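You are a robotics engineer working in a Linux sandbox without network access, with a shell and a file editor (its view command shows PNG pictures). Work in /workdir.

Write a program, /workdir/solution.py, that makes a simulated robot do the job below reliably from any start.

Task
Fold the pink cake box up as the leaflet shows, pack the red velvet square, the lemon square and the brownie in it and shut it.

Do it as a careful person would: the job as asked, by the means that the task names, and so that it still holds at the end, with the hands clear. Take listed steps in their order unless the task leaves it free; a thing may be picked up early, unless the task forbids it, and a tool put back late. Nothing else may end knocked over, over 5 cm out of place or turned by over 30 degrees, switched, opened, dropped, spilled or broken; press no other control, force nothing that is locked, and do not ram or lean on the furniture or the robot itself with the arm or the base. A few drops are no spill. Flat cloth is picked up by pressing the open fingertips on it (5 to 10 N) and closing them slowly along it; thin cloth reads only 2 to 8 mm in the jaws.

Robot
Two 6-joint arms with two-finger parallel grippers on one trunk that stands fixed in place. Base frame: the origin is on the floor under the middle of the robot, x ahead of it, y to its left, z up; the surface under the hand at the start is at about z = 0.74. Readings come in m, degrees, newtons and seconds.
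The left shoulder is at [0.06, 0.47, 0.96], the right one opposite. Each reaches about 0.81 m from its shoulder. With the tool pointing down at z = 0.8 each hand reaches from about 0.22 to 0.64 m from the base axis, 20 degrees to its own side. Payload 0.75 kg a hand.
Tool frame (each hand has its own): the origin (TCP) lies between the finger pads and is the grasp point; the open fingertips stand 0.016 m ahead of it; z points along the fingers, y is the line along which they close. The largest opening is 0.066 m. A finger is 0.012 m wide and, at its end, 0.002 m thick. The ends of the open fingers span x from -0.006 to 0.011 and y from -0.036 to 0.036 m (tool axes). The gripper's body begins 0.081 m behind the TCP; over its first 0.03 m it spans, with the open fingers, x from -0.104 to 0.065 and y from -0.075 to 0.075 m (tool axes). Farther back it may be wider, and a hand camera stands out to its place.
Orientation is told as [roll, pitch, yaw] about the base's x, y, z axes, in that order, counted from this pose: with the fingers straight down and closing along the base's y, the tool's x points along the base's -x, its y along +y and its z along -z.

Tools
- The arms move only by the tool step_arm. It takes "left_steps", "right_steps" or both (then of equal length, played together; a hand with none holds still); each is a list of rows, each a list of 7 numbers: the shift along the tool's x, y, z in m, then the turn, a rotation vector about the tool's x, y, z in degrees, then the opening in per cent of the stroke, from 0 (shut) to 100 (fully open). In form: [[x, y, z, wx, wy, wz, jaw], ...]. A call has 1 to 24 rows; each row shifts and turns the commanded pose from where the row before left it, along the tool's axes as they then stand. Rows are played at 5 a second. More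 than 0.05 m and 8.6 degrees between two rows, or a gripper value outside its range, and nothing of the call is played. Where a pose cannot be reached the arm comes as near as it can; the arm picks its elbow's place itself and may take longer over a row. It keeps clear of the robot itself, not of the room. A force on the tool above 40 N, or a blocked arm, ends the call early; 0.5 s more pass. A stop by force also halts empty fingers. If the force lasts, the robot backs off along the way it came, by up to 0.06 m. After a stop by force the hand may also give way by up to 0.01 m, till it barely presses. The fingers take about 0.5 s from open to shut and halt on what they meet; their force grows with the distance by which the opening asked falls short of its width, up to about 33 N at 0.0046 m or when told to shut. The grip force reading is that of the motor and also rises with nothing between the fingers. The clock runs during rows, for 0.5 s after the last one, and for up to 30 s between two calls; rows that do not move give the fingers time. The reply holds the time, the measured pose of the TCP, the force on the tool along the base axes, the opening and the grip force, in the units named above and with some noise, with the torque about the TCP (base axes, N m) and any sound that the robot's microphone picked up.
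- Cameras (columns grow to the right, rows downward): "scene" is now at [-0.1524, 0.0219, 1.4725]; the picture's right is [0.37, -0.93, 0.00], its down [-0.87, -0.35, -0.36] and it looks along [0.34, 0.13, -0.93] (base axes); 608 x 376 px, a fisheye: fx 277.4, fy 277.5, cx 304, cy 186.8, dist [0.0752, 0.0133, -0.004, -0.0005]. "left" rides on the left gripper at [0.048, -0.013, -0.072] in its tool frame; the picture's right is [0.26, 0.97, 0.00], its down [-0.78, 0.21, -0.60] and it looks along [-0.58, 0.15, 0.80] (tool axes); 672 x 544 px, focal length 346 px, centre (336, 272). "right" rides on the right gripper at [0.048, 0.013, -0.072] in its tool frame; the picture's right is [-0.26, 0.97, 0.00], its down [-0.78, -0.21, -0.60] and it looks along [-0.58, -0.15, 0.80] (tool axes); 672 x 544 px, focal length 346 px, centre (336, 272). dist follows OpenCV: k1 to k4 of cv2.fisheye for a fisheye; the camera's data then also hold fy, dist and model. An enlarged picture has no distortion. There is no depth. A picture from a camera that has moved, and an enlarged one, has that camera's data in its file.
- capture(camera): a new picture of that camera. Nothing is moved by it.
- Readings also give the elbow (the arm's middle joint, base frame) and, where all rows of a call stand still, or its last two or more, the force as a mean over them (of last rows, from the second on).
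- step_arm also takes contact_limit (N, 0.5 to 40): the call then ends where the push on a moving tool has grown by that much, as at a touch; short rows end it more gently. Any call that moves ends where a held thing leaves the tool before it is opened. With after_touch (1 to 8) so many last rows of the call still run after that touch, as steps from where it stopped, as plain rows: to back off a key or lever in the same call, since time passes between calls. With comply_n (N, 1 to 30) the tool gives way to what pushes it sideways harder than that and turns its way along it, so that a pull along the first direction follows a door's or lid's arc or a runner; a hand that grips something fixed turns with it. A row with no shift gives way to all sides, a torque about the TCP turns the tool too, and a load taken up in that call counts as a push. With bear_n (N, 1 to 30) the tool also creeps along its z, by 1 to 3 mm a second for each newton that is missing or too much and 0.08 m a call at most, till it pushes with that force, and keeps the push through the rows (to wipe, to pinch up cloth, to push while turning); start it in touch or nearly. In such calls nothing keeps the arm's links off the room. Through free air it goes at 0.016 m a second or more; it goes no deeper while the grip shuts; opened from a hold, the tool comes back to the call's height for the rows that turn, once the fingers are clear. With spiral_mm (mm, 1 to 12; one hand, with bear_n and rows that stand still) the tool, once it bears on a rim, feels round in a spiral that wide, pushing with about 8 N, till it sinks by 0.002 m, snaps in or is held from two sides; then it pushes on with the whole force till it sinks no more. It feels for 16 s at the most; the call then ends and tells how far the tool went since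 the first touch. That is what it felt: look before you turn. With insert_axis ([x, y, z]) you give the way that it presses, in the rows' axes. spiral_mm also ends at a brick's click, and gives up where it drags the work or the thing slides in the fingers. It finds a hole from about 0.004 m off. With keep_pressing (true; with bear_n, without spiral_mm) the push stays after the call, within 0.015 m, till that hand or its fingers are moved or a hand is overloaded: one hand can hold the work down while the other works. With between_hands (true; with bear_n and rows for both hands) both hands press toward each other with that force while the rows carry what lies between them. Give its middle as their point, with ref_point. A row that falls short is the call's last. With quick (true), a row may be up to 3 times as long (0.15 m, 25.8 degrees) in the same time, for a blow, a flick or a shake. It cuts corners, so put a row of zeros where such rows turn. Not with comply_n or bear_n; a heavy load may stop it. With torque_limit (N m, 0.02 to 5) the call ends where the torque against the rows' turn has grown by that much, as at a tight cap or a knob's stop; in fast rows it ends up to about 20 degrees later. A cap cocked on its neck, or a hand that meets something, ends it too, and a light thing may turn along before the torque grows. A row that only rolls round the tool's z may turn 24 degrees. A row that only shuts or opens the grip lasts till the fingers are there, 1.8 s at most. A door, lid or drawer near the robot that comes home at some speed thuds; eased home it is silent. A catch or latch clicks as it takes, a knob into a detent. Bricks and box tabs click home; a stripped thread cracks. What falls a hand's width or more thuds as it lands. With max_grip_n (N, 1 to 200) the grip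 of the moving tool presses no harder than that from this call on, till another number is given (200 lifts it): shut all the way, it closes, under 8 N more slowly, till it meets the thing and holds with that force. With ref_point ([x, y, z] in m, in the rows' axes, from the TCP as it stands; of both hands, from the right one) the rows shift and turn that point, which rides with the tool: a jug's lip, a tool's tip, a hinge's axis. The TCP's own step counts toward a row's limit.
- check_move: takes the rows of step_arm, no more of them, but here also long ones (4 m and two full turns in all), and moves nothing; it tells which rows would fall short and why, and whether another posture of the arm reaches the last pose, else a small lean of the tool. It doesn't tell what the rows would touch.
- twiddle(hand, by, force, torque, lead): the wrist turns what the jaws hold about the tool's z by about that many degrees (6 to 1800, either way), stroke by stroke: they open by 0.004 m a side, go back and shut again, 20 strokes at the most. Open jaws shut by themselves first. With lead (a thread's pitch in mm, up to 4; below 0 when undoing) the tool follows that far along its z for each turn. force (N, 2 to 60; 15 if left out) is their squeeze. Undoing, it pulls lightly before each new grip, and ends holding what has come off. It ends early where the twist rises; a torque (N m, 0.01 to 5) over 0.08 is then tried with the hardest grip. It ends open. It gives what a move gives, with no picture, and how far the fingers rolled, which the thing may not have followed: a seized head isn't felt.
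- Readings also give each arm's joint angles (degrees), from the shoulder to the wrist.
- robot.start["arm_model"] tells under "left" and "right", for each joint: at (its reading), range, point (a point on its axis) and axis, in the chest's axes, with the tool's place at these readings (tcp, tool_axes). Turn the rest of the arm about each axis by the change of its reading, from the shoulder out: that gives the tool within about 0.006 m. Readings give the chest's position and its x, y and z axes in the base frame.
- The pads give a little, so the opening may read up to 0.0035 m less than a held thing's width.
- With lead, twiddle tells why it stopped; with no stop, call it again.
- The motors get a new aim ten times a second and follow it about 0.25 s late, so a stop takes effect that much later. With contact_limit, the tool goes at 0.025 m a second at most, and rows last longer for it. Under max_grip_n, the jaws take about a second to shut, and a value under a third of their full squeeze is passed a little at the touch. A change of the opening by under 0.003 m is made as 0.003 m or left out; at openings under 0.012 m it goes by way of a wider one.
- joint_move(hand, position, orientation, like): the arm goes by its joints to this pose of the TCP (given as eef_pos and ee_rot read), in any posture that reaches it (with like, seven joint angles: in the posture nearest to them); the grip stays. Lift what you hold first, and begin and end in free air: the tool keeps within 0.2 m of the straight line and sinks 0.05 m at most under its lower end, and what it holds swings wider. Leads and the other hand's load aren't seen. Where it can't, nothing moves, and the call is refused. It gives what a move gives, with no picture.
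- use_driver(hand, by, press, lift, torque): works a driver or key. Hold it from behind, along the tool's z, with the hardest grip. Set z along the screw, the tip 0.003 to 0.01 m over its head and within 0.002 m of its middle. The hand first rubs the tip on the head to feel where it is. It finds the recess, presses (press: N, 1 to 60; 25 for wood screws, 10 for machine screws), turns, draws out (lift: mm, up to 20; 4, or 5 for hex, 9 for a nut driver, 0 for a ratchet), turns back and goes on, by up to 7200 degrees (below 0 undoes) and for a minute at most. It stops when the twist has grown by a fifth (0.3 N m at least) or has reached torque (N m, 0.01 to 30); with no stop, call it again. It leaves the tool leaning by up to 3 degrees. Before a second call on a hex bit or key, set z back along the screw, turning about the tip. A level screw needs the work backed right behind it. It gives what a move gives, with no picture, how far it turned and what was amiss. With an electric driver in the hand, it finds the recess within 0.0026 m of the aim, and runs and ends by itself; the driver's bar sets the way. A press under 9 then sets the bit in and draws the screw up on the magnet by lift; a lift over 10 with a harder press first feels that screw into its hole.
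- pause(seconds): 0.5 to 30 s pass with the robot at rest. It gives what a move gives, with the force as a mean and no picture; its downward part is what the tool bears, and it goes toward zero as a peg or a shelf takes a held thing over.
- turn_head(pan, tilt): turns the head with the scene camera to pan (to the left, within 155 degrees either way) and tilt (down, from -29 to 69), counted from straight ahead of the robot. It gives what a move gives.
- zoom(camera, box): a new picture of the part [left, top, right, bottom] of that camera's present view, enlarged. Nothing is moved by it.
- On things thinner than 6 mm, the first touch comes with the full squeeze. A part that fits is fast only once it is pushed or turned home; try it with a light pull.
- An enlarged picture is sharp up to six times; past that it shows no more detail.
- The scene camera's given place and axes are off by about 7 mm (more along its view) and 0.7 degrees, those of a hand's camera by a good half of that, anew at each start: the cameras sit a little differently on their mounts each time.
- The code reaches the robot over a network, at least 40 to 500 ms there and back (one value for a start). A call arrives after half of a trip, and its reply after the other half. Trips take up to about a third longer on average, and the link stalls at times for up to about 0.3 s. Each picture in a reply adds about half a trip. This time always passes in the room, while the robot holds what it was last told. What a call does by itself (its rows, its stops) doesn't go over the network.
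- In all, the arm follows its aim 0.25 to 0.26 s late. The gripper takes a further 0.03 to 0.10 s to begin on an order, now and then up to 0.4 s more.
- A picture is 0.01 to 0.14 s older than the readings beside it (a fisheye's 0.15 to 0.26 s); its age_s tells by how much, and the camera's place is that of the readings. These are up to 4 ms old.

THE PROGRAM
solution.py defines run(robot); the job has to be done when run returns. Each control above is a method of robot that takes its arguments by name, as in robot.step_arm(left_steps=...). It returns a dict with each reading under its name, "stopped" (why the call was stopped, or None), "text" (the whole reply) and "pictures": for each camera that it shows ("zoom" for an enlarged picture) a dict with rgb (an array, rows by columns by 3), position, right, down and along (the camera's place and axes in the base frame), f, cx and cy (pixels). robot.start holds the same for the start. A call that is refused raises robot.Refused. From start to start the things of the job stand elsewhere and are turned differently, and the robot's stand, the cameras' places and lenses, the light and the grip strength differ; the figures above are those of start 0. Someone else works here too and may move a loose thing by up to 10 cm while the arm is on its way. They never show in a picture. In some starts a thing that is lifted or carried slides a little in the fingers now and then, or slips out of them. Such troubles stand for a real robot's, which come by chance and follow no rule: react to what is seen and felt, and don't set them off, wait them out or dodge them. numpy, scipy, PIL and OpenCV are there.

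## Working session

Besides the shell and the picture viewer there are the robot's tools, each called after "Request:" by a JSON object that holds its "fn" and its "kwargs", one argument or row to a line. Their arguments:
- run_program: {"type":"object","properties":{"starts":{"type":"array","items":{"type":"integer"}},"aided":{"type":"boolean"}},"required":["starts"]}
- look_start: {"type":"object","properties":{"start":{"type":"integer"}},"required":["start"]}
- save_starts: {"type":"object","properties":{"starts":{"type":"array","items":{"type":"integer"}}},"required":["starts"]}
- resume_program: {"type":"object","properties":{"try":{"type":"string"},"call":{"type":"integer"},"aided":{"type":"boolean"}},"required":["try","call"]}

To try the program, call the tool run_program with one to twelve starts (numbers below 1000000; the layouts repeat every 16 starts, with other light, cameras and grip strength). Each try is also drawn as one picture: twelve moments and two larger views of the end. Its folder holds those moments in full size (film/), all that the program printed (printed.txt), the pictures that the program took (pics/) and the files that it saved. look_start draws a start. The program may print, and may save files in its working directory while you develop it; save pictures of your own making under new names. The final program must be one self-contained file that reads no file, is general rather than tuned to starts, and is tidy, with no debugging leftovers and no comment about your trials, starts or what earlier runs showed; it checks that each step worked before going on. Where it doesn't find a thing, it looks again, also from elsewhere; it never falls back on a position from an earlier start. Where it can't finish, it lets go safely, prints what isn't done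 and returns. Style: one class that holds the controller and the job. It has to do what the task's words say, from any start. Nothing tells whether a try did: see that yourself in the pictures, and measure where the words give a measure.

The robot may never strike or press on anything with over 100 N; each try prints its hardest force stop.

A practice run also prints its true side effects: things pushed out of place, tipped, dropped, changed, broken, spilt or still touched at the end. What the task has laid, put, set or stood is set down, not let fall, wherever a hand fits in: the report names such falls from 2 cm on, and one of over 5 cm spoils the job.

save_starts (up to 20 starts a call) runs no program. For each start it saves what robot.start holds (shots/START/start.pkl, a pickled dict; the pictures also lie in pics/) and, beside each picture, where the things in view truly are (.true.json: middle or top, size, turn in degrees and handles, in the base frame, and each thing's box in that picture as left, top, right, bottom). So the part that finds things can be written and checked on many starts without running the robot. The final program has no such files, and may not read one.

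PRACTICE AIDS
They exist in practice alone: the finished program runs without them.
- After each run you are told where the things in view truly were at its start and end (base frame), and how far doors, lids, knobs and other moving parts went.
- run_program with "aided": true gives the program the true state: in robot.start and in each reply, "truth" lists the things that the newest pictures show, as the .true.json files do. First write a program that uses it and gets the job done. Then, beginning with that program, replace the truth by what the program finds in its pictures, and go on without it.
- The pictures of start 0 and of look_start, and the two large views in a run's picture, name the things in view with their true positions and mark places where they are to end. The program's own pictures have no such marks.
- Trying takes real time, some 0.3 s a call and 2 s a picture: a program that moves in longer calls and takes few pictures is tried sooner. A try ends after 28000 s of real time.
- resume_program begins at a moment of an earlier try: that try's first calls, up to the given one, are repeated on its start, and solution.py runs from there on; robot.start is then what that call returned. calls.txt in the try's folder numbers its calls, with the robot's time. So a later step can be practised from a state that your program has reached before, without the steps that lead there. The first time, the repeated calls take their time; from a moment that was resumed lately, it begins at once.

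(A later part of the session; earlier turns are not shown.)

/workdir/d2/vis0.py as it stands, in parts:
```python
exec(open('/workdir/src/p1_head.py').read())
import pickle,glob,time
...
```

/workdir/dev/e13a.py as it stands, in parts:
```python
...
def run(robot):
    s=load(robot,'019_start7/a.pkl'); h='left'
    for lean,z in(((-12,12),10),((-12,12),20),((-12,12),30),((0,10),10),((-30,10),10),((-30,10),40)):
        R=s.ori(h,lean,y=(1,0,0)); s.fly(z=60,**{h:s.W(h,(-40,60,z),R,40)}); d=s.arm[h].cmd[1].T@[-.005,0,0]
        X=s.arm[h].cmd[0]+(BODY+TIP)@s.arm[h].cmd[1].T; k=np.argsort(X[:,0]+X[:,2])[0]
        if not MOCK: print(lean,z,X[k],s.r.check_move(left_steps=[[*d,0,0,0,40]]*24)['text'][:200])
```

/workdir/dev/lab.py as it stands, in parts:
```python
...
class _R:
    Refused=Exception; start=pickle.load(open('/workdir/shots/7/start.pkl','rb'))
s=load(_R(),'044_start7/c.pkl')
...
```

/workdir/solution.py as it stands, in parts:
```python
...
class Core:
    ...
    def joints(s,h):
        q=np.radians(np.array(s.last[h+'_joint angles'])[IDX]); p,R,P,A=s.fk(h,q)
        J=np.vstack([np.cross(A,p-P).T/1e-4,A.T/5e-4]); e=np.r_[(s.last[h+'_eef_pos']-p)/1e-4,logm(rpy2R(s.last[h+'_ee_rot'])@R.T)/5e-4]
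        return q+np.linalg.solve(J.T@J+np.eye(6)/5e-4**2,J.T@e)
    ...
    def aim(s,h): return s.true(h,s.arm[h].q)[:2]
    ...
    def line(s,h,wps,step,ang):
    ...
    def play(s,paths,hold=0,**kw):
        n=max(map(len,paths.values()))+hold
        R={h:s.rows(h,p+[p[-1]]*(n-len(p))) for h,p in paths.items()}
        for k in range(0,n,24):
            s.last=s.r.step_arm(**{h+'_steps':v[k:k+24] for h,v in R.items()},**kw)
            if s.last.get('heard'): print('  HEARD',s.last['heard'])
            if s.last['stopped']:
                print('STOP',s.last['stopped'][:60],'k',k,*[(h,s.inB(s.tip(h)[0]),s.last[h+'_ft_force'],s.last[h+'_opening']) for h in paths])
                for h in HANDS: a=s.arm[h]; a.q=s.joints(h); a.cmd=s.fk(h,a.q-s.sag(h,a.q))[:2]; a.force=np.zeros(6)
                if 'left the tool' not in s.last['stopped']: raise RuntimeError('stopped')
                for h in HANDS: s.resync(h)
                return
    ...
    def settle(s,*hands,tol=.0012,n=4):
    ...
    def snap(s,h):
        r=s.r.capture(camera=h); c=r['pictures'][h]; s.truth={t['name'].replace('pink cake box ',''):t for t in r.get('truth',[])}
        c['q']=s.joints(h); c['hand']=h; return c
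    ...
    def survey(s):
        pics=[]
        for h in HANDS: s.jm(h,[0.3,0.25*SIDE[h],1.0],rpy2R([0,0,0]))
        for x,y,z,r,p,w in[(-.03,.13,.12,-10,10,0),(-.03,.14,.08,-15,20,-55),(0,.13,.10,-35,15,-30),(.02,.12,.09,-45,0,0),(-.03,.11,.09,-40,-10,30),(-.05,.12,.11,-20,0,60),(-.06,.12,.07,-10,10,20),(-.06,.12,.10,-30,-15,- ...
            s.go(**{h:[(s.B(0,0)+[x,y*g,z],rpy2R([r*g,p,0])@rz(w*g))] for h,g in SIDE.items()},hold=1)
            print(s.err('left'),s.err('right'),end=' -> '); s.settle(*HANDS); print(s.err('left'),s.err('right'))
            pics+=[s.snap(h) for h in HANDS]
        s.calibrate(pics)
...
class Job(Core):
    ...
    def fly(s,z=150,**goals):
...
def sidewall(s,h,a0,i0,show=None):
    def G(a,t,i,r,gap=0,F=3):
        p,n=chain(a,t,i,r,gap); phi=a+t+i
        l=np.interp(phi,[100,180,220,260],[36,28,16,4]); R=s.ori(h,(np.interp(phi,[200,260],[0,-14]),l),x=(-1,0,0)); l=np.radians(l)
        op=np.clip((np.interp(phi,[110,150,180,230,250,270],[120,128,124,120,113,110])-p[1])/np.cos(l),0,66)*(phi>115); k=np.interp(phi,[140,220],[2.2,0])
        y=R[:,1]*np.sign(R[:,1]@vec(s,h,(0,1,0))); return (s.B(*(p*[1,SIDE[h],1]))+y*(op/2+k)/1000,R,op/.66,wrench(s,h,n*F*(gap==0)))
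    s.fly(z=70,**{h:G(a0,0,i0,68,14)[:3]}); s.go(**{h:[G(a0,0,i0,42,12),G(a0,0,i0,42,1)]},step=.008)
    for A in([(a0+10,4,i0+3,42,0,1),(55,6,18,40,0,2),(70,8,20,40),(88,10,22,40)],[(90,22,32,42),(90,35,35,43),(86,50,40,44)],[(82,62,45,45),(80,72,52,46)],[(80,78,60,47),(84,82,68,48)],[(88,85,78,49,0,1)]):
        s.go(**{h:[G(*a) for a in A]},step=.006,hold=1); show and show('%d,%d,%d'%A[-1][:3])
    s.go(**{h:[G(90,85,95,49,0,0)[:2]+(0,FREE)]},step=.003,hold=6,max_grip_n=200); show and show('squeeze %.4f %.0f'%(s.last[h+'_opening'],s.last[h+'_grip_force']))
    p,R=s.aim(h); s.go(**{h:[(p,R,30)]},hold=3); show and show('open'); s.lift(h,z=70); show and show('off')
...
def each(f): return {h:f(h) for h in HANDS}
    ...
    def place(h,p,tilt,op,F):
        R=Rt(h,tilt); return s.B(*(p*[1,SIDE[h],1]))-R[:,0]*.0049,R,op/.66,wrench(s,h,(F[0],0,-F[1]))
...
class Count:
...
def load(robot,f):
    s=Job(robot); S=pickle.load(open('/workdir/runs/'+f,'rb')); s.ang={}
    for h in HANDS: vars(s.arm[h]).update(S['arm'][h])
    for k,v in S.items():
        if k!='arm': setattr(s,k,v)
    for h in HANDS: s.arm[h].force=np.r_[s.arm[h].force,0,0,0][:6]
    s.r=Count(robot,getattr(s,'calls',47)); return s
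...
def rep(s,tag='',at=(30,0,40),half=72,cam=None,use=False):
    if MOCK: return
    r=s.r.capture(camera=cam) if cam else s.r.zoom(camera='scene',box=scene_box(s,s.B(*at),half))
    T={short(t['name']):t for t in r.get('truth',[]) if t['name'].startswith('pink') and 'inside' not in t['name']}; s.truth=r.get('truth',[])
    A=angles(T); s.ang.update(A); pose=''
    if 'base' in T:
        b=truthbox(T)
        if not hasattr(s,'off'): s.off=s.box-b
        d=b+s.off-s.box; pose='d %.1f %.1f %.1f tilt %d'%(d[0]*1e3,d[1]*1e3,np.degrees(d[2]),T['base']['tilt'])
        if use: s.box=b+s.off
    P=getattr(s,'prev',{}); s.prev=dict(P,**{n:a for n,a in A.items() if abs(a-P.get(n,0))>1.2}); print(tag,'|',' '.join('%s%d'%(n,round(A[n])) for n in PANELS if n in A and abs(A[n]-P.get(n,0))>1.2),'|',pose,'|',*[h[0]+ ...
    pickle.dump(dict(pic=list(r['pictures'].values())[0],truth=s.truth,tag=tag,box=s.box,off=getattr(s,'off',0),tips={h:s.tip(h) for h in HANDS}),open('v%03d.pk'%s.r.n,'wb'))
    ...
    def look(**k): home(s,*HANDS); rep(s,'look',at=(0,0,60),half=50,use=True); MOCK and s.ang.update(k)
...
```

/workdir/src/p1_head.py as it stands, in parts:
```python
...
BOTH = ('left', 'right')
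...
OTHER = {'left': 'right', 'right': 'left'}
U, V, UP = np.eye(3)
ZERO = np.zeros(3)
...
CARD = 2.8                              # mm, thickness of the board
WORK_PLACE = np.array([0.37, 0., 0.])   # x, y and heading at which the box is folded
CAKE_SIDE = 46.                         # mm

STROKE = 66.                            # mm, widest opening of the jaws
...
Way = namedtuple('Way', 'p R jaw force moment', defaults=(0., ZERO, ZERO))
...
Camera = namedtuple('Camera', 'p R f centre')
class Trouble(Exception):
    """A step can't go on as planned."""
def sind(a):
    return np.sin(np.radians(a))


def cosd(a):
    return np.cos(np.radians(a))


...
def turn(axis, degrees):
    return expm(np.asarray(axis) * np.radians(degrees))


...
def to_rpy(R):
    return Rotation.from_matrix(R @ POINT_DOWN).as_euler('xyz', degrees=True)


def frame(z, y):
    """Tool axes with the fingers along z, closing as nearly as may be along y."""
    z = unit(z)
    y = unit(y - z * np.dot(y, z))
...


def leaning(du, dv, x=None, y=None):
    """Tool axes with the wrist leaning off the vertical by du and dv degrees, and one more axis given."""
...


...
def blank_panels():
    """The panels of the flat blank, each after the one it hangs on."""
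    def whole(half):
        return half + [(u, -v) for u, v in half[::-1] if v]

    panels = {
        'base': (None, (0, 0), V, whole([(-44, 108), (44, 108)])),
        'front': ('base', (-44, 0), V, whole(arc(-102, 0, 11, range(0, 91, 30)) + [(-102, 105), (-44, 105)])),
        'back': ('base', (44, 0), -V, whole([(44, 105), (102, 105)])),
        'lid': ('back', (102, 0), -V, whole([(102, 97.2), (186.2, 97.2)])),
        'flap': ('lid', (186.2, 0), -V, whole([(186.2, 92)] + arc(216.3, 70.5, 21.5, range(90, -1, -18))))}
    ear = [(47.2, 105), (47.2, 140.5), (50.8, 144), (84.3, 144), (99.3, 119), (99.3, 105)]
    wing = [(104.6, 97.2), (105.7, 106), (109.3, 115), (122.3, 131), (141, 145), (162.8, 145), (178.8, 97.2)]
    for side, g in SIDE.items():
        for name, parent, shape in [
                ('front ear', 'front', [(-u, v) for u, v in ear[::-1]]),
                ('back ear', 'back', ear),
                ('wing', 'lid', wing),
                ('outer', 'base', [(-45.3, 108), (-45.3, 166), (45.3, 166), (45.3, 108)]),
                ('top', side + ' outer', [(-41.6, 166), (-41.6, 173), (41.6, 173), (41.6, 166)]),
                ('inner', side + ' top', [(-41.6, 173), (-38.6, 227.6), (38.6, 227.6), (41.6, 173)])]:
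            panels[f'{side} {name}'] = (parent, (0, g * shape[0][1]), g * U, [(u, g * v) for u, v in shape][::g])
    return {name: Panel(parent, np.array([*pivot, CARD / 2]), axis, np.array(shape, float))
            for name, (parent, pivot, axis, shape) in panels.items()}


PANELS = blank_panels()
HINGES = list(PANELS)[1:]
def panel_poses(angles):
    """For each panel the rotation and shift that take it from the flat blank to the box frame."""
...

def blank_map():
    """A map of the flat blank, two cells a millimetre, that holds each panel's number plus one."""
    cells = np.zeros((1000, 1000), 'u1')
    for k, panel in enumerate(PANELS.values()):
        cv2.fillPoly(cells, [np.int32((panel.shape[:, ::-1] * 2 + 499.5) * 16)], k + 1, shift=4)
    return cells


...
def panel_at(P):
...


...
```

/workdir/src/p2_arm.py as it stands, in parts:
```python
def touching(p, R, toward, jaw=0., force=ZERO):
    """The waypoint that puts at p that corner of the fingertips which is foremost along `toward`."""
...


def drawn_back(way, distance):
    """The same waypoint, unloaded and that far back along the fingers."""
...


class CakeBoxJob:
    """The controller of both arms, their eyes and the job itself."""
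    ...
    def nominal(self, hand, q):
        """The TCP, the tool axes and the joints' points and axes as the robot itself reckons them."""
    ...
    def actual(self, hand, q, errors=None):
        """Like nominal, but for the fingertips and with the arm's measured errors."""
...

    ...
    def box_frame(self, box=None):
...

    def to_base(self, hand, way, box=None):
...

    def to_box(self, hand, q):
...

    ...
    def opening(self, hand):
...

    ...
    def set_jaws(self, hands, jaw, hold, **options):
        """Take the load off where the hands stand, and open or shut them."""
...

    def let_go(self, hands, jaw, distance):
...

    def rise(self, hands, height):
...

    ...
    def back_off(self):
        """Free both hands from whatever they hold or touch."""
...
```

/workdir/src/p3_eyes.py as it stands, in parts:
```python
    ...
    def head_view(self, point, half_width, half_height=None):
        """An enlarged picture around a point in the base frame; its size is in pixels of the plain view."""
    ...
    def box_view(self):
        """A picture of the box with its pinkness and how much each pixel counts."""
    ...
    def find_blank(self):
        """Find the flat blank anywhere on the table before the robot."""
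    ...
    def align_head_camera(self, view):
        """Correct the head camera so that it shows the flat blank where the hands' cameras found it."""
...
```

```bash
cd /workdir && cat > src/p4_fold.py <<'E'
    # ------------------------------------------------------------------ ways of handling the card

    def expect(self, changes):
        """Note the hinge angles that the next look should find if the step works."""
        self.expected.update(changes)

    def pinch(self, name, at, R, angles, lead=0., force=ZERO, moment=0., jaw=0.):
        """The waypoint that holds a panel at a place of the flat blank, turned ahead of it by `lead`."""
        Q, t = panel_poses({**self.angle, **angles})[name]
        axis = Q @ PANELS[name].axis
        return Way(Q @ [*at, CARD / 2] + t, turn(axis, lead) @ Q @ R, jaw, np.array(force, float), axis * moment)

    def take_hold(self, hands, way, height, grip):
        """Come along the open fingers to the waypoint and pinch there."""
        plans = dict(self.each(hands, way))
        self.fly(hands, lambda hand: drawn_back(plans[hand], 38), height)
        self.go(hands, lambda hand: [plans[hand]], step=10, hold=1)
        self.settle(hands, rounds=2)
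        self.set_jaws(hands, 0, 5, max_grip_n=grip)

    def pin(self, hand, way, force, height=100):
        """Press the fingertips down at the waypoint, to hold the card on the table."""
        self.fly(hand, way._replace(p=way.p + 12 * UP), height)
        self.settle(hand, 2)
        self.go(hand, [way, way._replace(force=-force * UP)], step=4, hold=2)

    def pin_floor(self, hand):
        """Hold the floor down between the standing walls."""
        v, jaw = (54, 26) if hand in self.locked else (52, STROKE)

        def way(z, v=v, force=0):
            return Way(np.array([2 - z / 4, v, z]), leaning(-16, 0, x=U + .6 * V * (v > 200)), jaw, -force * UP)

        self.fly(hand, way(85, 230), 90)
        self.go(hand, [way(85), way(14)], step=20, hold=1)
        self.settle(hand, 2)
        self.go(hand, [way(3.5), way(3.5, force=16)], step=4, hold=2)
        return lambda: self.go(hand, [way(4), way(20), way(85), way(85, 230)], step=20)

    def carry_box(self, way):
        """Take both hands, and the box with them, to the work place."""
        gap = WORK_PLACE - self.box
        count = int((np.hypot(*gap[:2]) * 1000 + abs(gap[2]) * 140) / 5) + 1
        places = [self.box + gap * (k + 1) / count for k in range(count)]
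        self.box = WORK_PLACE.copy()
        self.play({hand: self.line(hand, [self.to_base(hand, way, place) for place in places], 25, 8)
                   for hand in BOTH}, 2)

    def prise(self, hands, edge, out, R, top, press, grip, lift):
        """Lift a flat panel: one finger bears behind its crease, the other squeezes its edge, the hand rolls."""
        hinge = np.cross(out, UP)
        heel = np.array([*edge, CARD + 4.9 * abs(R[2, 0])]) - out * (STROKE - 3)

        def way(roll, z, jaw, press=0., lift=0.):
            Q = turn(hinge, roll - np.degrees(CARD / STROKE))
            half = Q @ out * (jaw or STROKE - 3) / 2
            moment = np.cross(half, 2 * lift * Q @ UP + press * UP) / 1000
            return Way(heel + z * UP + half, Q @ R, jaw, -press * UP, moment)

        self.fly(hands, way(0, 7, STROKE), 70)
        self.settle(hands, .8)
        self.go(hands, [way(0, -.3, STROKE), way(0, -.3, STROKE, press, -3)], step=2, hold=1)
        self.go(hands, [way(0, -.3, 0, press, -2)], hold=6, max_grip_n=grip)
        self.go(hands, [way(a, 0, 0, press, lift * min(1, a / 15)) for a in np.linspace(4, top, 12)], ang=2)
        self.go(hands, [way(.7 * top, 0, 0, .8 * press), way(.4 * top, 0, 0, .5 * press),
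                        way(.4 * top, 1, STROKE), way(.3 * top, 4, STROKE), way(.2 * top, 45, STROKE)], step=10, ang=3)

    # ------------------------------------------------------------------ the leaflet's steps

    def slide_blank(self):
        flat = self.angle['back'] < 20
        way = touching((70, 95, 2) if flat else (0, 142, 2), leaning(0, 24, x=-U), -UP)
        self.pin(BOTH, way, 12)
        self.carry_box(way._replace(force=-12 * UP))
        self.rise(BOTH, 25)

    def shift_box(self):
        """Move the standing box by its side walls."""
        def way(z, jaw):
            return Way(np.array([0, 104.5, z]), leaning(0, 8, x=-U), jaw)

        self.take_hold(BOTH, way(42, 33), 90, 15)
        self.go(BOTH, [way(45, 0)])
        self.carry_box(way(45, 0))
        self.go(BOTH, [way(42, 0)], hold=1)
        self.let_go(BOTH, 33, 50)

    def prise_front(self):
        now = self.angle['front']
        self.expect({'front': now + 16})
        self.prise(BOTH, (-44 - 58 * cosd(now), 90), -U, leaning(0, 22, y=U), 48, 16, 12, 3.5)

    def roll_front(self):
        """Pinch the front wall with both hands and bend it well past upright, so that it stays up."""
        now, top = self.angle['front'], 143
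        self.expect({'front': 75})
        lean = max(-14, now - 90)
        edge = np.array([-44 - 58 * cosd(now), 88, CARD / 2 + 58 * sind(now)])
        depth = min(26, (edge[2] - 5) / cosd(lean))

        def axes(lean):
            return turn(V, lean) @ leaning(0, 22, y=U)

        def way(a, load=1.):
            R = axes(min(46, a - 90 + 6 * load))
            jaw, over = np.interp(a, [128, 135, 150], [0, 9, 16]), np.interp(a, [100, 130], [0, 1])
            p = np.array([-44 - (58 - depth) * cosd(a), 88, CARD / 2 + (58 - depth) * sind(a)])
            return Way(p + R[:, 1] * max(jaw / 2 - CARD / 2, 0), R, jaw,
                       load * U - (6 + 3 * over) * max(load, .3) * UP, .16 * load * (1 - over) * V)

        R = axes(lean)
        start = Way(edge - turn(V, lean) @ UP * depth + R[:, 1] * np.interp(now, [30, 65], [20, 0]), R, STROKE)
        self.fly(BOTH, drawn_back(start, depth + 16), 90)
        self.go(BOTH, [start], step=8, hold=1)
        self.go(BOTH, [way(lean + 85, 0)], step=5, hold=5, max_grip_n=30)
        self.go(BOTH, [way(a) for a in np.linspace(lean + 88, top, 14)], ang=3, hold=1)
        self.go(BOTH, [way(80 + k * (top - 80), k) for k in np.linspace(1, 0, 8)], ang=4, hold=1)
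        self.let_go(BOTH, 30, 65)

    def prise_wing(self):
        now = self.angle['right wing']
        self.expect({'right wing': now + 14})
        self.prise('right', (151, 97.2 + 47.8 * cosd(now)), V, leaning(-30, 0, y=V), 42, 14, 10, 3)

    def roll_back(self):
        """Take the lid by its right wing and swing it, and the back wall with it, far over the floor."""
        top = 148
        self.expect({'back': 78, 'right wing': 10, 'front': self.angle['front']})

        def way(a, load=1.):
            skew = np.interp(a, [10, 60, 110, 150], [8, 32, 32, 22])
            force = [np.interp(a, [5, 20, 60, 75, 90, 105, 125, 150], f) * load for f in (
                [0, -1.5, -4.5, -4.5, -3.5, -2, -1, 0], [0] * 8, [0, 4, 0, -5, -11, -12, -10, -8])]
            angles = {'back': a, 'lid': np.interp(a, [0, 20, 110, 150], [0, 5, 6, 12]) * load,
                      'left wing': np.interp(a, [10, 30, 60, 90, 150], [53, 42, 28, 12, -30])}
            return self.pinch('left wing', (140, 119), frame((-sind(skew), -cosd(skew), 0), UP), angles, force=force)

        def scoop(u, v, z):
            return touching((u, v, z), leaning(0, 46, y=UP), -UP, 46)

        self.pin('left', touching((4, -20, 2), leaning(-28, 20, y=U), -UP), 18)
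        self.fly('right', scoop(150, 156, 6), 70)
        self.settle('right')
        self.go('right', [scoop(150, 138, 5), scoop(148, 130, 10), scoop(144, 124, 20), scoop(142, 116, 20)], step=3)
        self.go('right', [way(10, 0)], step=3, hold=5, max_grip_n=20)
        self.go('right', [way(a) for a in (15, *range(20, 91, 10))], step=8, ang=4, hold=1)
        self.set_jaws('left', 0, 1)
        pin = self.aim('left')
        self.go('left', [pin._replace(p=pin.p + shift) for shift in ((-3, 2, 6), (-34, 25, 70), (-34, 230, 80))])
        self.go('right', [way(a) for a in np.linspace(98, top, 8)], step=8, ang=4, hold=1)
        self.go('right', [way(a, max(.15, (a - 95) / (top - 95))) for a in np.linspace(top - 8, 96, 7)], step=8, ang=4)
        self.let_go('right', STROKE, 80)

    def sweep_ear(self, hand, wall):
        """Sweep an ear inward with the shut fingertips."""
        g, leans = (-1, [6, 6, 10]) if wall == 'front' else (1, [12, 0, -8])
        self.expect({f'{hand} {wall} ear': 70, wall: self.angle[wall]})

        def way(a, r=29, gap=0, force=0.):
            Q, t = panel_poses({wall: self.angle[wall] + 6 * cosd(a) * (gap == 0)})[wall]
            normal = Q @ [0, -sind(a), cosd(a)]
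            p = Q @ [62 * g, 105 + r * cosd(a), CARD / 2 + r * sind(a)] + t - normal * (CARD / 2 + gap)
            R = leaning(np.interp(a, [0, 70, 150], leans), 42, x=-U)
            return touching(p, R, normal * [1, 1, 0], force=normal * force)

        self.fly(hand, way(0, 56, 20), 70)
        self.go(hand, [way(0, 29, 16)], step=10)
        self.go(hand, [way(a, force=2.5 * min(1, a / 15)) for a in range(0, 136, 15)], step=5, hold=1)
        self.go(hand, [way(a) for a in (120, 105, 90, 75)] + [way(65, 29, 8), way(65, 45, 45)], step=8)

    def fold_ears(self, hand):
        unpin = self.pin_floor(OTHER[hand])
        for wall in ('front', 'back'):
            if self.angle[f'{hand} {wall} ear'] < EAR_IN:
                self.sweep_ear(hand, wall)
        unpin()

    def side_edge(self, hand):
        """Where the free edge of a side's inner wall is."""
        return side_point(*(self.angle[f'{hand} {part}'] for part in ('outer', 'top', 'inner')), 54.6)[0]

    def prise_side(self, hand):
        self.expect({hand + ' inner': self.angle[hand + ' inner'] + 9, hand + ' outer': 0})
        self.prise(hand, (-22, self.side_edge(hand)[1]), V, leaning(0, 0, y=V), 32, 14, 10, 3)

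    def lift_side(self, hand):
        """Scoop a side up from below with one finger, so that it stays part way up."""
        self.expect({hand + ' outer': 31, hand + ' inner': 12})

        def way(v, z, lean=38, force=ZERO):
            return touching((-8, v, z), leaning(6, lean, x=-U), -UP, STROKE, force)

        def swung(a):
            r = np.interp(a, [10, 40], [109, 102])
            return way(108 + r * cosd(a), r * sind(a), np.interp(a, [0, 30, 80], [38, 44, 34]),
                       (0, -2 * sind(a), 2 * cosd(a)))

        unpin = self.pin_floor(OTHER[hand])
        self.fly(hand, way(238, 6), 70)
        self.settle(hand, .7)
        self.go(hand, [way(232, 3), way(224, 3, force=-V), way(222, 8, force=UP - 2 * V),
                       way(218, 18, force=2 * UP - 2 * V)], step=3)
        self.go(hand, [swung(a) for a in range(14, 81, 6)], step=6, hold=1)
        self.go(hand, [way(108 + 102 * cosd(a), 102 * sind(a)) for a in (60, 45, 30)] + [way(250, 70)], step=15)
        unpin()

    def roll_side(self, hand):
        """Stand the outer wall up, roll the inner wall over the ears and squeeze the two together."""
        outer, top, inner = (self.angle[f'{hand} {part}'] for part in ('outer', 'top', 'inner'))
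        self.expect({hand + ' outer': 90, hand + ' top': 88, hand + ' inner': 92, 'front': self.angle['front']})

        def way(outer, top, inner, r, gap=0, force=3):
            p, normal = side_point(outer, top, inner, r, gap)
            bend = outer + top + inner
            lean = np.interp(bend, [100, 180, 220, 260], [36, 28, 16, 4])
            R = leaning(np.interp(bend, [200, 260], [0, -14]), lean, x=-U)
            backing = np.interp(bend, [110, 150, 180, 230, 250, 270], [120, 128, 124, 120, 113, 110])
            jaw = np.clip((backing - p[1]) / cosd(lean), 0, STROKE) * (bend > 115)
            return Way(p + R[:, 1] * (jaw / 2 + np.interp(bend, [140, 220], [2.2, 0])), R, jaw,
                       normal * force * (gap == 0))

        unpin = self.pin_floor(OTHER[hand])
        self.fly(hand, way(outer, top, inner, 68, 14), 70)
        self.go(hand, [way(outer, top, inner, 42, 12), way(outer, top, inner, 42, 1)], step=8)
        self.go(hand, [way(outer + 10, top + 4, inner + 3, 42, 0, 1)] + [way(*stage) for stage in (
            (55, 6, 18, 40, 0, 2), (70, 8, 20, 40), (88, 10, 22, 40), (90, 22, 32, 42), (90, 35, 35, 43),
            (86, 50, 40, 44), (82, 62, 45, 45), (80, 72, 52, 46), (80, 78, 60, 47), (84, 82, 68, 48),
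            (88, 85, 78, 49, 0, 1))], step=6, hold=1)
        self.go(hand, [way(90, 85, 95, 49, 0, 0)._replace(jaw=0)], step=3, hold=6, max_grip_n=200)
        self.set_jaws(hand, 20, 3)
        self.rise(hand, 70)
        unpin()

    def seat_tab(self, hand):
        """Press on a side wall's top until its tab clicks into the slot."""
        def way(z, force=0):
            return Way(np.array([0., 101, z]), leaning(-10, 0, x=V), 0, -force * UP)

        self.expect({hand + ' outer': 90})
        self.fly(hand, way(75), 90)
        self.settle(hand)
        self.go(hand, [way(64), way(60, 14)], step=2, hold=3)
        self.go(hand, [way(62), way(90)], step=10)

    def stand_front(self):
        """Bring the front wall upright, where the ears' friction keeps it."""
        now = self.angle['front']
        self.expect({'front': 90})

        def way(a, *load, **jaw):
            return self.pinch('front', (-77, 30), frame((cosd(12), -sind(12), 0), UP), {'front': a}, *load, **jaw)

        self.take_hold('left', way(now, 8, jaw=36), 110, 200)
        self.go('left', [way(now + 5, 5, -5 * UP, .1), way(max(80, now + 5), 7, -10 * UP, .3),
                         way(88, 8, -10 * UP, .35)], step=5, ang=3, hold=2)
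        self.go('left', [way(85, 0, -3 * UP)])
        self.let_go('left', 20, 50)

    def fold_flap(self):
        """Bend the tuck flap over with both hands; it is left springy, which later holds the lid shut."""
        now, top, rest = self.angle['flap'], 118, 65
        self.expect({'flap': 61, 'back': self.angle['back']})

        def way(a, load=0., jaw=0):
            return self.pinch('flap', (218, 70), frame((-cosd(70), -sind(70), 0), UP), {'flap': a},
                              6 * load, (-1, 0, -4) if load else ZERO, .18 * load, jaw)

        self.take_hold(BOTH, way(now, jaw=40), 150, 30)
        self.go(BOTH, [way(a, min(1, (a - now) / 20)) for a in np.linspace(now + 6, top, 15)], step=8, ang=4, hold=1)
        self.go(BOTH, [way(rest + k * (top - rest), k) for k in (.75, .5, .25, .01)], step=8, ang=4)
        self.let_go(BOTH, 15, 60)

    def fold_wings(self):
        """Bend both wings past square, one after the other, while the other hand steadies the lid."""
        top, rest = 104, 56
        self.expect({'left wing': 54, 'right wing': 54, 'back': self.angle['back']})

        def way(a, load=0., jaw=0):
            return self.pinch('left wing', (146, 126), frame((-cosd(44), -sind(44), 0), -UP), {'left wing': a},
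                              5 * load, (-1, 0, -3) if load else ZERO, .15 * load, jaw)

        self.take_hold(BOTH, lambda hand: way(self.angle[hand + ' wing'], jaw=40), 130, 25)
        self.go(BOTH, lambda hand: [way(a, 1) for a in np.linspace(self.angle[hand + ' wing'], rest, 5)[1:]],
                step=8, ang=4, hold=1)
        for hand in BOTH:
            self.go(hand, [way(a, 1) for a in np.linspace(rest + 8, top, 5)], step=8, ang=4, hold=1)
            self.go(hand, [way(rest + k * (top - rest), k) for k in (.75, .5, .25, .01)], step=8, ang=4)
        self.let_go(BOTH, 15, 60)

    def tuck_wings(self):
        """Fold the wings flat on the lid, so that they stay square to it, and raise the lid by them."""
        R = frame((-sind(14), -cosd(14), 0), UP)
        self.expect({'left wing': 100, 'right wing': 100, 'back': 89, 'lid': 6})

        def way(a, gap=0., push=0., **angles):
            normal = np.array([0, -sind(a), cosd(a)])
            p = np.array([149, 97.2 + 36 * cosd(a), CARD / 2 + 36 * sind(a)]) - normal * (CARD / 2 + gap)
            jaw = np.clip(p[2] - np.interp(a, [100, 125, 165], [-8, -4, 0]), 0, STROKE)
            Q, t = panel_poses({**self.angle, **angles})['lid']
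            return Way(Q @ (p - UP * jaw / 2) + t, Q @ R, jaw, Q @ (normal * [1, 1, 0]) * push)

        def beside(v, height, jaw):
            Q, t = panel_poses({'back': 89, 'lid': 2})['lid']
            return Way(Q @ [149, v, height] + t, Q @ R, jaw)

        now = {hand: self.angle[hand + ' wing'] for hand in BOTH}
        self.fly(BOTH, lambda hand: drawn_back(way(now[hand], 1), 25), 130)
        self.go(BOTH, lambda hand: [drawn_back(way(now[hand], 1), 3)], step=8)
        self.settle(BOTH, rounds=2)
        self.go(BOTH, lambda hand: [way(a, 0, 3.5 * min(1, (a - now[hand]) / 30))
                                    for a in np.linspace(now[hand] + 8, 160, 11)], step=6, hold=1, max_grip_n=200)
        self.set_jaws(BOTH, 0, 5)
        back = self.angle['back']
        self.go(BOTH, [way(172, back=back + k * (90 - back), lid=lid)._replace(jaw=0, force=-U - 6 * UP)
                       for k, lid in ((.3, 8), (.65, 12), (1, 11), (.95, 2))], step=8, hold=1)
        self.go(BOTH, [beside(63, 10, 26), beside(68, 25, STROKE)], step=4, hold=2)
        self.go(BOTH, [beside(135, 25, STROKE)], step=15)

    def shut_lid(self):
        """Straddle the lid's front crease, curl the flap in and steer it down behind the front wall."""
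        flap, start = self.angle['flap'], self.angle['back'] + self.angle['lid'] - 90
        self.expect({'lid': 85, 'flap': 95})
        hinge = np.array([43, 68, 59.4])

        def along(a):
            return np.array([-sind(a), 0, cosd(a)])

        def way(tip, tilt, jaw, force):
            R = turn(V, -tilt) @ leaning(0, 29, y=U)
            return Way(tip - 4.9 * R[:, 0], R, jaw, np.array([force[0], 0, -force[1]], float))

        def steer(lid, flap, tilt, force, gap=0):
            ridge = hinge + 84.2 * along(lid)
            outer = ridge + 28 * along(lid + flap) + (CARD / 2 + gap) * along(lid + flap - 90)
            across, normal = along(tilt - 90), along(lid - 90)
            jaw = np.clip((CARD / 2 + gap - (outer - ridge) @ normal) / (across @ normal), 0, 64)
            return way(outer + across * jaw / 2, tilt, jaw, force)

        def push(lid, tilt, force, gap=0):
            inner = hinge + 54 * along(lid) + (CARD / 2 + gap) * along(lid - 90)
            return way(inner - along(tilt - 90) * 32, tilt, 64, (0, force))

        self.fly(BOTH, steer(start, flap, -18, (0, 0), 12), 190)
        self.settle(BOTH, rounds=2)
        self.go(BOTH, [steer(*stage) for stage in (
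            (start, flap + 10, -18, (0, 1)), (start + 3, 88, -18, (0, 3)), (start + 8, 105, -14, (.5, 4)),
            (start + 12, 118, -8, (1, 4)), (30, 116, -2, (1, 4)), (40, 116, 2, (1, 4)), (47, 116, 5, (1, 4)),
            (54, 114, 6, (1.5, 4)), (60, 111, 7, (1.5, 4)), (65, 108, 8, (1, 4)))], step=5, hold=1, max_grip_n=200)
        self.go(BOTH, [push(67, 4, 4), push(78, 0, 5), push(90, 0, 7)], step=4, hold=2)
        self.go(BOTH, [push(90, 0, 0), push(90, 0, 0, 15), push(90, 0, 0, 60)], step=6)

    def press_lid(self):
        def way(z, force=0):
            return touching((-26, 55, z), leaning(0, 16, x=-U), -UP, 0, -force * UP)

        self.expect({'lid': 90})
        self.fly(BOTH, way(95), 115)
        self.settle(BOTH, rounds=2)
        self.go(BOTH, [way(72), way(58, 5), way(57, 9)], step=3, hold=3)
        self.go(BOTH, [way(60, 1), way(70), way(100)], step=5)

E
cat > src/p6_job.py <<'E'
    # ------------------------------------------------------------------ the job

    def attempt(self, action, *arguments):
        """Do one action, get free if it goes wrong, and look at the result."""
        try:
            action(*arguments)
        except Trouble as trouble:
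            print(f'{action.__name__}: {trouble}')
            self.back_off()
        self.look()

    def ensure(self, goal, next_action, tries):
        """Do what next_action() names, until it names nothing more."""
        for _ in range(tries):
            action = next_action()
            if not action:
                return
            self.attempt(*action)
        if next_action():
            raise Trouble(goal)

    def strayed(self, distance, degrees):
        gap = self.box - WORK_PLACE
        return np.hypot(*gap[:2]) * 1000 > distance or abs(np.degrees(gap[2])) > degrees

    def get_bearings(self):
        self.rest()
        self.reply = self.robot.turn_head(pan=0, tilt=50)
        self.head.fisheye = self.robot.capture(camera='scene')['pictures']['scene']
        for _ in range(3):
            if not self.find_blank():
                continue
            surveyed = self.survey()
            self.rest()
            if surveyed:
                view = self.box_view()
                self.align_head_camera(view)
                if self.track(view)[1] < .02:
                    return
            self.head.error, self.head.backdrop = np.zeros(6), None
        raise Trouble('the flat box was not found')

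    def next_for_front(self):
        if self.angle['front'] < 60:
            if self.strayed(12, 4):
                return self.slide_blank,
            return (self.prise_front,) if self.angle['front'] < 26 else (self.roll_front,)

    def next_for_back(self):
        if self.angle['back'] < 60:
            return (self.prise_wing,) if self.angle['right wing'] < 10 else (self.roll_back,)

    def next_for_ears(self):
        for hand in BOTH:
            if min(self.angle[hand + ' front ear'], self.angle[hand + ' back ear']) < EAR_IN:
                return (self.slide_blank,) if self.strayed(20, 6) else (self.fold_ears, hand)

    def next_for_sides(self):
        for hand in ('right', 'left'):
            if hand not in self.locked:
                if self.angle[hand + ' outer'] > 80:
                    return self.lock_side, hand
                if not self.locked and self.strayed(20, 6):
                    return self.slide_blank,
                if self.angle[hand + ' outer'] > 18:
                    return self.roll_side, hand
                return (self.prise_side, hand) if self.side_edge(hand)[2] < 6 else (self.lift_side, hand)

    def lock_side(self, hand):
        self.seat_tab(hand)
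        self.locked.add(hand)

    def next_for_lid_parts(self):
        if self.strayed(12, 4):
            return self.shift_box,
        if self.angle['front'] < 85:
            return self.stand_front,
        if self.angle['flap'] < 45:
            return self.fold_flap,
        if min(self.angle['left wing'], self.angle['right wing']) < 40:
            return self.fold_wings,

    def next_for_shutting(self):
        if self.angle['lid'] > 60:
            return None
        if self.strayed(12, 4) and self.angle['back'] < 80:
            return self.shift_box,
        if min(self.angle['left wing'], self.angle['right wing']) < 88:
            return self.tuck_wings,
        return self.shut_lid,

    def raise_front(self):
        self.ensure('the front wall is not up', self.next_for_front, 8)

    def raise_back(self):
        self.ensure('the back wall is not up', self.next_for_back, 6)

    def turn_ears_in(self):
        self.ensure('the ears are not folded in', self.next_for_ears, 7)

    def lock_sides(self):
        self.ensure('the side walls are not locked', self.next_for_sides, 18)

    def fold_lid_parts(self):
        self.ensure('the tuck flap and the wings are not folded', self.next_for_lid_parts, 10)

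    def shut(self):
        self.ensure('the lid is not shut', self.next_for_shutting, 6)
        self.attempt(self.press_lid)

    def steps(self):
        return [self.get_bearings, self.clear_cakes, self.raise_front, self.raise_back, self.turn_ears_in,
                self.lock_sides, self.fold_lid_parts, self.pack_cakes, self.shut]

    def run(self):
        try:
            for step in self.steps():
                step()
        except Trouble as trouble:
            print('Not done:', trouble)


def run(robot):
    CakeBoxJob(robot).run()
E
python3 - <<'E'
p='/workdir/src/p1_head.py'; s=open(p).read()
s=s.replace('''def blank_map():''','''def side_point(outer, top, inner, r, gap=0.):
    """The point on the left inner wall's lower face that lies r mm from its crease, and the wall's normal."""
    R, t = panel_poses({'left outer': outer, 'left top': top, 'left inner': inner})['left inner']
    return R @ [0, 173 + r, -gap] + t, R[:, 2]


def blank_map():''')
s=s.replace("CAKE_SIDE =","EAR_IN = 42                             # degrees; from there on the side wall pushes an ear home\nCAKE_SIDE =")
s=s.replace("WORK_PLACE = np.array([0.37, 0., 0.])   # x, y and heading at which the box is folded","WORK_PLACE = np.array([0.37, 0., 0.])   # x, y (m) and heading (rad) at which the box is folded")
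open(p,'w').write(s)
E
cat > src/p5_cakes.py <<'E'
    # ------------------------------------------------------------------ cakes

    def clear_cakes(self):
        pass

    def pack_cakes(self):
        pass

E
cat > d2/hook.py <<'E'

# ======================================================================= dev hook
import pickle, time, glob, os
np.set_printoptions(precision=1,suppress=True,linewidth=200)
MOCK=False
def short(n):
    w=n.replace('pink cake box','').split()
    if not w: return 'base'
    if w[0] in BOTH: return w[0]+' '+{'front':'front ear','back':'back ear','lid':'wing','outer':'outer','wall':'top','inner':'inner'}[w[1]]
    return {'tuck':'flap'}.get(w[0],w[0])
def abbr(n): return n.replace('left ','L').replace('right ','R').replace('front ear','fe').replace('back ear','be').replace('outer','o').replace('inner','i').replace('top','t').replace('wing','w').replace('front','F').replace('back','B').replace('flap','fl')
def parts(truth): return {short(t['name']):t for t in truth or [] if t['name'].startswith('pink') and 'inside' not in t['name']}
def true_angles(T):
    A={n:t['now'] for n,t in T.items() if 'now' in t}
    if 'base' not in T: return A
    y=np.radians(T['base']['yaw']+90)
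    def el(k,sg):
        X=[np.array(T[g+k]['axis'])*m*sg for g,m in(('left ',1),('right ',-1)) if g+k in T]
        if X: x=np.mean(X,0); return (np.degrees(np.arctan2(x[2],sg*(x[0]*np.cos(y)+x[1]*np.sin(y))))+60)%360-60
    for n,a in(('back',el('back ear',1)),('front',el('front ear',-1))):
        if n not in A and a is not None: A[n]=a
    a=el('wing',1)
    if 'lid' not in A and a is not None and 'back' in A: A['lid']=a-A['back']
    return A
def true_box(T):
    A=panel_poses(true_angles(T)); M=[[0,0]]; X=[T['base']['centre'][:2]]
    for n,t in T.items():
        par=PANELS[n].parent
        if 'pivot' in t and (par=='base' or n.endswith('ear')):
            p=PANELS[n].pivot.copy()
            if n.endswith('ear'): p[0]=73.25*np.sign(PANELS[n].shape[0][0])
            M.append((A[par][0]@p+A[par][1])[:2]/1000); X.append(t['pivot'][:2])
    M=np.array(M)@[1,1j]; X=np.array(X)@[1,1j]; a=np.angle(((X-X.mean())*(M-M.mean()).conj()).sum()) if len(M)>2 else np.radians(T['base']['yaw']+90); c=X.mean()-M.mean()*np.exp(1j*a)
    return np.array([c.real,c.imag,a])
class Spy:
    def __init__(c,r,n=0): c.r=r; c.n=n; c.start=r.start; c.Refused=r.Refused; c.truth=r.start.get('truth'); c.log=[]; c.note=''
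    def __getattr__(c,k):
        def f(**kw):
            c.n+=1; r=getattr(c.r,k)(**kw)
            if r.get('pictures'): c.truth=r.get('truth'); c.pic=list(r['pictures'].values())[0]
            if r.get('heard'): c.note+=' <%s>'%r['heard'][:20]
            if r.get('stopped'): c.note+=' STOP#%d(%s)'%(c.n,r['stopped'][:28])
            if k=='step_arm': c.log.append((c.n,{x:r[x] for x in r if x.endswith(('force','opening','eef_pos'))}))
            return r
        return f
class Dev(CakeBoxJob):
    off=None; prev={}; tag=''; shown=False; tries=0
    def keep(s,name,**kw): pickle.dump(dict(pic=s.robot.pic,truth=s.robot.truth,**kw),open('%s%03d.pk'%(name,s.robot.n),'wb'))
    def state(s): return {k:v for k,v in vars(s).items() if k not in('robot','reply') and not callable(v)}
    def mark(s):
        if not MOCK: pickle.dump(plain(dict(s.state(),calls=s.robot.n)),open('s%03d.pkl'%s.robot.n,'wb'))
    def track(s,view):
        t=time.process_time(); before=plain(dict(box=s.box,angle=s.angle,expected=s.expected,head=s.head,locked=s.locked)); x,m=super().track(view); s.keep('v',before=before,tag=s.tag)
        A=dict(zip(HINGES,x[3:])); T=parts(s.robot.truth); TA=true_angles(T); pose='%d,%d,%.0f'%(*((x[:2]-WORK_PLACE[:2])*1e3).round(),np.degrees(x[2]))
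        if 'base' in T:
            d=x[:3]-true_box(T)
            if s.off is None: s.off=d; pose+=' off%s'%(d*[1e3,1e3,57.3])
            e=(d-s.off)*[1e3,1e3,57.3]
            if np.abs(e*[1,1,3]).max()>2: pose+=' ERR%s'%e
            if T['base']['tilt']>1: pose+=' TILT%d'%T['base']['tilt']
        show=[n for n in HINGES if n in s.expected and abs(A[n]-s.angle[n])>2 or abs(TA.get(n,A[n])-s.prev.get(n,0))>5]
        print('#%d'%s.robot.n,s.tag+s.robot.note,'|',' '.join('%s%d'%(abbr(n),round(A[n]))+('' if n not in TA and not T else '?' if n not in TA else '(%d)'%round(TA[n]) if abs(TA[n]-A[n])>3 else '') for n in show),'|',pose,'m%.0f'%(m*1e3) if m>.004 else '')
        s.prev=dict(s.prev,**{n:TA.get(n,A[n]) for n in show}); s.robot.note=''; return x,m
    def attempt(s,action,*a):
        s.tag=action.__name__+''.join(' '+str(x)[0] for x in a); s.tries+=1
        if s.tries>getattr(s,'limit',99): raise Trouble('dev limit')
        super().attempt(action,*a); s.mark()
    def peek(s,tag='',at=(0,0,40),half=64):
        if MOCK: return
        o,R=s.box_frame(); s.head_view(o+R@np.array(at)/1000,half); T=parts(s.robot.truth); TA=true_angles(T); P=getattr(s,'pk',s.prev)
        s.pk=dict(P,**{n:a for n,a in TA.items() if abs(a-P.get(n,0))>1.5}); pose=''
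        if 'base' in T: pose='d%d,%d,%d t%d'%(*((true_box(T)+s.off-s.box)*[1e3,1e3,57.3]).round(),T['base']['tilt'])
        print('  ',tag,s.robot.note,'|',*['%s%d'%(abbr(n),round(a)) for n,a in TA.items() if abs(a-P.get(n,0))>1.5],'|',pose,*[h[0]+'%d,%d,%d'%tuple((s.to_box(h,s.joints(h)).p-s.aim(h).p).round())+' F%d,%d,%d'%tuple(s.reply[h+'_ft_force'])+' o%.0f'%s.opening(h) for h in BOTH if s.aim(h).p[1]<330]); s.robot.note=''
    def watch(s,name,pieces=1,**view):
        """peek after every go() of that primitive"""
        f=getattr(s,name); plain_go=s.go
        def go(hands,ways,*a,**kw):
            n=1 if callable(ways) or len(ways)<5 else pieces
            for k in range(n):
                plain_go(hands,ways if n==1 else ways[len(ways)*k//n:len(ways)*(k+1)//n],*a,**kw); s.peek('L%d.%d'%(sys._getframe(1).f_lineno,k),**view)
        def g(*a):
            s.go=go
            try: return f(*a)
            finally: del s.go
        g.__name__=name; setattr(s,name,g)
import sys
def plain(x):
    if isinstance(x,Camera): return ('CAM',*x)
    if isinstance(x,SimpleNamespace): return SimpleNamespace(**plain(vars(x)))
    if isinstance(x,dict): return {k:plain(v) for k,v in x.items()}
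    if type(x) in(tuple,list): return type(x)(plain(v) for v in x)
    return x
def unplain(x):
    if type(x)==tuple and len(x)==5 and isinstance(x[0],str) and x[0]=='CAM': return Camera(*x[1:])
    if isinstance(x,SimpleNamespace): return SimpleNamespace(**unplain(vars(x)))
    if isinstance(x,dict): return {k:unplain(v) for k,v in x.items()}
    if type(x) in(tuple,list): return type(x)(unplain(v) for v in x)
    return x
def begin(robot,resume=None):
    s=Dev(Spy(robot))
    if resume:
        run_,n=resume.split('/'); S=unplain(pickle.load(open(glob.glob('/workdir/runs/%s_*/s%03d.pkl'%(run_,int(n)))[0],'rb'))); s.robot.n=S.pop('calls'); S.pop('limit',0); vars(s).update(S); s.tries=0
    return s
def play(s,first=None,last=None):
    steps=s.steps(); names=[f.__name__ for f in steps]; t=time.time()
    try:
        for f in steps[names.index(first) if first else 0:names.index(last)+1 if last else None]: f(); s.mark()
    except Trouble as e: print('NOT DONE:',e,s.robot.note)
    finally: print('end #%d sim %ds real %ds cpu %ds'%(s.robot.n,s.reply['time'],time.time()-t,time.process_time())); MOCK or pickle.dump(s.robot.log,open('log.pk','wb'))
E
cat > d2/mock.py <<'E'
"""dry run of the fold primitives with perfect tracking: python3 d2/mock.py [dx dy dheading] [names]"""
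import cv2,sys,os,pickle,numpy as np,itertools,traceback
from scipy.spatial import cKDTree
os.chdir('/tmp'); exec(compile(''.join(open('/workdir/src/'+f).read() for f in sorted(os.listdir('/workdir/src')) if f.startswith('p')),'/workdir/clean.py','exec'))
def boxpts(x,y,z,d=10):
    A=[np.linspace(a,b,int((b-a)/d)+2) for a,b in(x,y,z)]; P=np.array(list(itertools.product(*A))); return P[((P==P.min(0))|(P==P.max(0))).any(1)]
BODY=np.vstack([boxpts((-38,22),(-75,75),(-123,-97)),boxpts((22,66),(-24,24),(-115,-92)),boxpts((-122,-70),(-22,22),(-162,-113)),boxpts((-70,20),(-25,25),(-162,-123)),boxpts((-32,32),(-32,32),(-250,-162),15)])
def cloud(s,h,q,jaw):
    F=[(x,g*(jaw/2+y),-d) for d in range(0,97,8) for g in(1,-1) for x in(-4.9-.35*min(d,70),0,4.9+.25*min(d,70)) for y in(.09*min(d,60),2.2+.42*min(d,55))]
    p,R,P,A=s.actual(h,q); return p+np.vstack([BODY,F])@R.T/1000
class Mock:
    class Refused(Exception): pass
    def __init__(m): m.start=pickle.load(open('/workdir/shots/7/start.pkl','rb')); m.n=0; m.rows=0
    def reply(m,**kw):
        m.n+=1; m.rows+=len(kw.get('left_steps',kw.get('right_steps',[]))); r=dict(m.start); r['stopped']=None
        for h in BOTH:
            q=m.s.arm[h].q; p,R=m.s.nominal(h,q)[:2]; r[h+'_eef_pos']=p; r[h+'_ee_rot']=to_rpy(R); r[h+'_joint angles']=np.degrees(np.insert(q,2,0)); r[h+'_opening']=m.s.arm[h].jaw/1000
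        return r
    def __getattr__(m,k): return m.reply
seen={}; LOW=[]
class M(CakeBoxJob):
    def play(s,paths,hold=0,**kw):
        fr=[f for f in traceback.extract_stack() if f.filename.endswith('clean.py')]; where=fr[0].name+':%d'%fr[0].lineno+(' '+fr[-1].name if fr[-1].name!='go' else ''); o,Rb=s.box_frame(); last={h:s.arm[h].q for h in BOTH}
        for k in range(max(map(len,paths.values()))):
            st={h:paths[h][min(k,len(paths[h])-1)][:2] if h in paths else (s.arm[h].q,s.arm[h].jaw) for h in BOTH}; C={h:cloud(s,h,*st[h]) for h in BOTH}; n=len(BODY)
            D={'hands':(cKDTree(C['left']).query(C['right'],distance_upper_bound=.03)[0].min(),.015)}
            for h in paths:
                X=C[h]; q=st[h][0]; D['table']=min(D.get('table',(1,)),(X[:n,2].min()-.74,.012)); D[h+' platform']=(np.maximum(X[:,0]-.185,X[:,2]-.843).min(),.006)
                D[h+' j4']=(abs(np.degrees(q[4]))/1e3,.012); L=s.arm[h].limits; g=np.degrees(np.minimum(q-L[:,0],L[:,1]-q)); D[h+' limit%d'%g.argmin()]=(g.min()/1e3,.006)
                D[h+' jump']=(-np.degrees(np.abs(q-last[h]).max())/1e3,-.02); last[h]=q; LOW.append(X[X[:,2]<.778][:,:2])
                for nm,(Q,t) in panel_poses(s.angle).items():
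                    if Q[2,2]<.97:
                        Y=((X[:None if 'fly' in where else n]-o)@Rb*1000-t)@Q; near=Y[(np.abs(Y[:,2]-1.4)<6)&(panel_at(Y)==list(PANELS).index(nm))]
                        if len(near): D[h+' '+nm]=(np.abs(near[:,2]-1.4).min()/1e3,.006)
            for k2,(d,lim) in D.items():
                if d<lim: seen[where,k2]=min(seen.get((where,k2),1),d)
        super().play(paths,hold,**kw)
def S(**k): return {(g+' ' if n not in('front','back','lid','flap') else '')+n.replace('_',' '):v for n,v in k.items() for g in BOTH}
def side(h,**k): return {h+' '+n.replace('_',' '):v for n,v in k.items()}
W=S(front=66,back=76); E=dict(W,**S(front_ear=75,back_ear=50)); UPS=dict(outer=90,top=88,inner=92,front_ear=90,back_ear=90); RL=dict(E,**side('right',**UPS)); BX=dict(S(front=65,back=70,**UPS)); BF=dict(BX,front=90,flap=61,**S(wing=54))
CASES=[('slide_blank',(),{}),('prise_front',(),{}),('prise_front',(),S(front=18)),('roll_front',(),S(front=30)),('roll_front',(),S(front=56)),('prise_wing',(),S(front=75)),('roll_back',(),S(front=75,wing=14)),('slide_blank',(),W),('fold_ears',('left',),W),('fold_ears',('right',),W),
 ('prise_side',('right',),E),('lift_side',('right',),E),('roll_side',('right',),dict(E,**side('right',outer=31,inner=12))),('seat_tab',('right',),RL),('lift_side',('left',),RL),('roll_side',('left',),dict(RL,**side('left',outer=31,inner=12))),
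 ('shift_box',(),BX),('stand_front',(),BX),('fold_flap',(),dict(BX,front=90)),('fold_wings',(),dict(BX,front=90,flap=61)),('shift_box',(),BF),('tuck_wings',(),BF),('shut_lid',(),dict(BF,back=89,lid=6,**S(wing=100))),('press_lid',(),dict(BF,back=90,lid=85,flap=90,**S(wing=95)))]
def fresh():
    m=Mock(); s=m.s=M(m); s.reply=m.reply(); s.rest(); seen.clear(); return s
def report(name):
    out={}
    for (w,k),d in seen.items(): out.setdefault(w,[]).append('%s %.0f'%(k.replace('left','L').replace('right','R'),d*1e3))
    for w,v in out.items(): print('  ',w,', '.join(v))
    seen.clear()
if __name__=='__main__':
    nums=[float(a) for a in sys.argv[1:] if not a[0].isalpha()] or [0,0,0]; names=[a for a in sys.argv[1:] if a[0].isalpha()]; tot=0
    for name,args,ang in CASES:
        if names and name not in names: continue
        s=fresh(); s.box=WORK_PLACE+np.array(nums)*[.001,.001,np.pi/180]; s.angle.update(ang); s.locked={h for h in BOTH if s.angle[h+' outer']>80}
        try: getattr(s,name)(*args); s.angle.update(s.expected); s.rest()
        except Trouble as e: print('TROUBLE',name,e,[f.lineno for f in traceback.extract_tb(e.__traceback__)][1:3])
        report(name); tot+=s.robot.rows
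    print('rows',tot); pickle.dump(np.vstack(LOW),open('/tmp/low.pk','wb'))
E
cat > b.sh <<'E'
#!/bin/bash
# b.sh 'python lines of run(robot)': dev build; no argument: clean build
cd /workdir; cat src/p*.py > clean.py; python3 -m py_compile clean.py || exit 1
if [ -z "$1" ]; then cp clean.py solution.py; else (cat clean.py d2/hook.py; [ -f d2/extra.py ] && cat d2/extra.py; echo "def run(robot):"; echo "$1" | sed 's/^/    /') > solution.py; python3 -m py_compile solution.py; fi
E
chmod +x b.sh; ./b.sh; time python3 d2/mock.py
```

```text
   roll_front:875 fly L j4 12, R j4 12
   roll_front:876 L j4 7, R j4 7
   roll_front:877 L j4 7, R j4 7
   roll_front:878 L j4 10, L jump -22, R j4 10, R jump -22
   roll_front:876 L j4 10, R j4 10
   roll_front:877 L j4 8, R j4 8
   roll_front:878 L j4 10, L jump -22, R j4 10, R jump -22
TROUBLE prise_wing a path is out of reach [885, 826]
   roll_back:903 L front 0
   roll_back:907 R limit5 5
   roll_back:909 L front 0
   roll_back:911 L front 2, L j4 6
   rest:559 fly L j4 8, L jump -26
   fold_ears:937 L L wing 2
   fold_ears:937 R R wing 2
   prise_side:946 R R wing 0
   roll_side:987 hands 13
   roll_side:991 hands 13
   roll_side:992 hands 15
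   roll_side:993 hands 14
   roll_side:994 hands 14
   roll_side:987 hands 15
   roll_side:991 L flap 6
   roll_side:992 L flap 6
   tuck_wings:1070 table 11
   tuck_wings:1072 table 9
   tuck_wings:1074 table 9
   tuck_wings:1076 table 9
   shut_lid:1111 L flap 4, R flap 4
   shut_lid:1112 L flap 4, R flap 4
rows 2605
real	0m14.022s
user	0m13.162s
sys	0m0.246s
```

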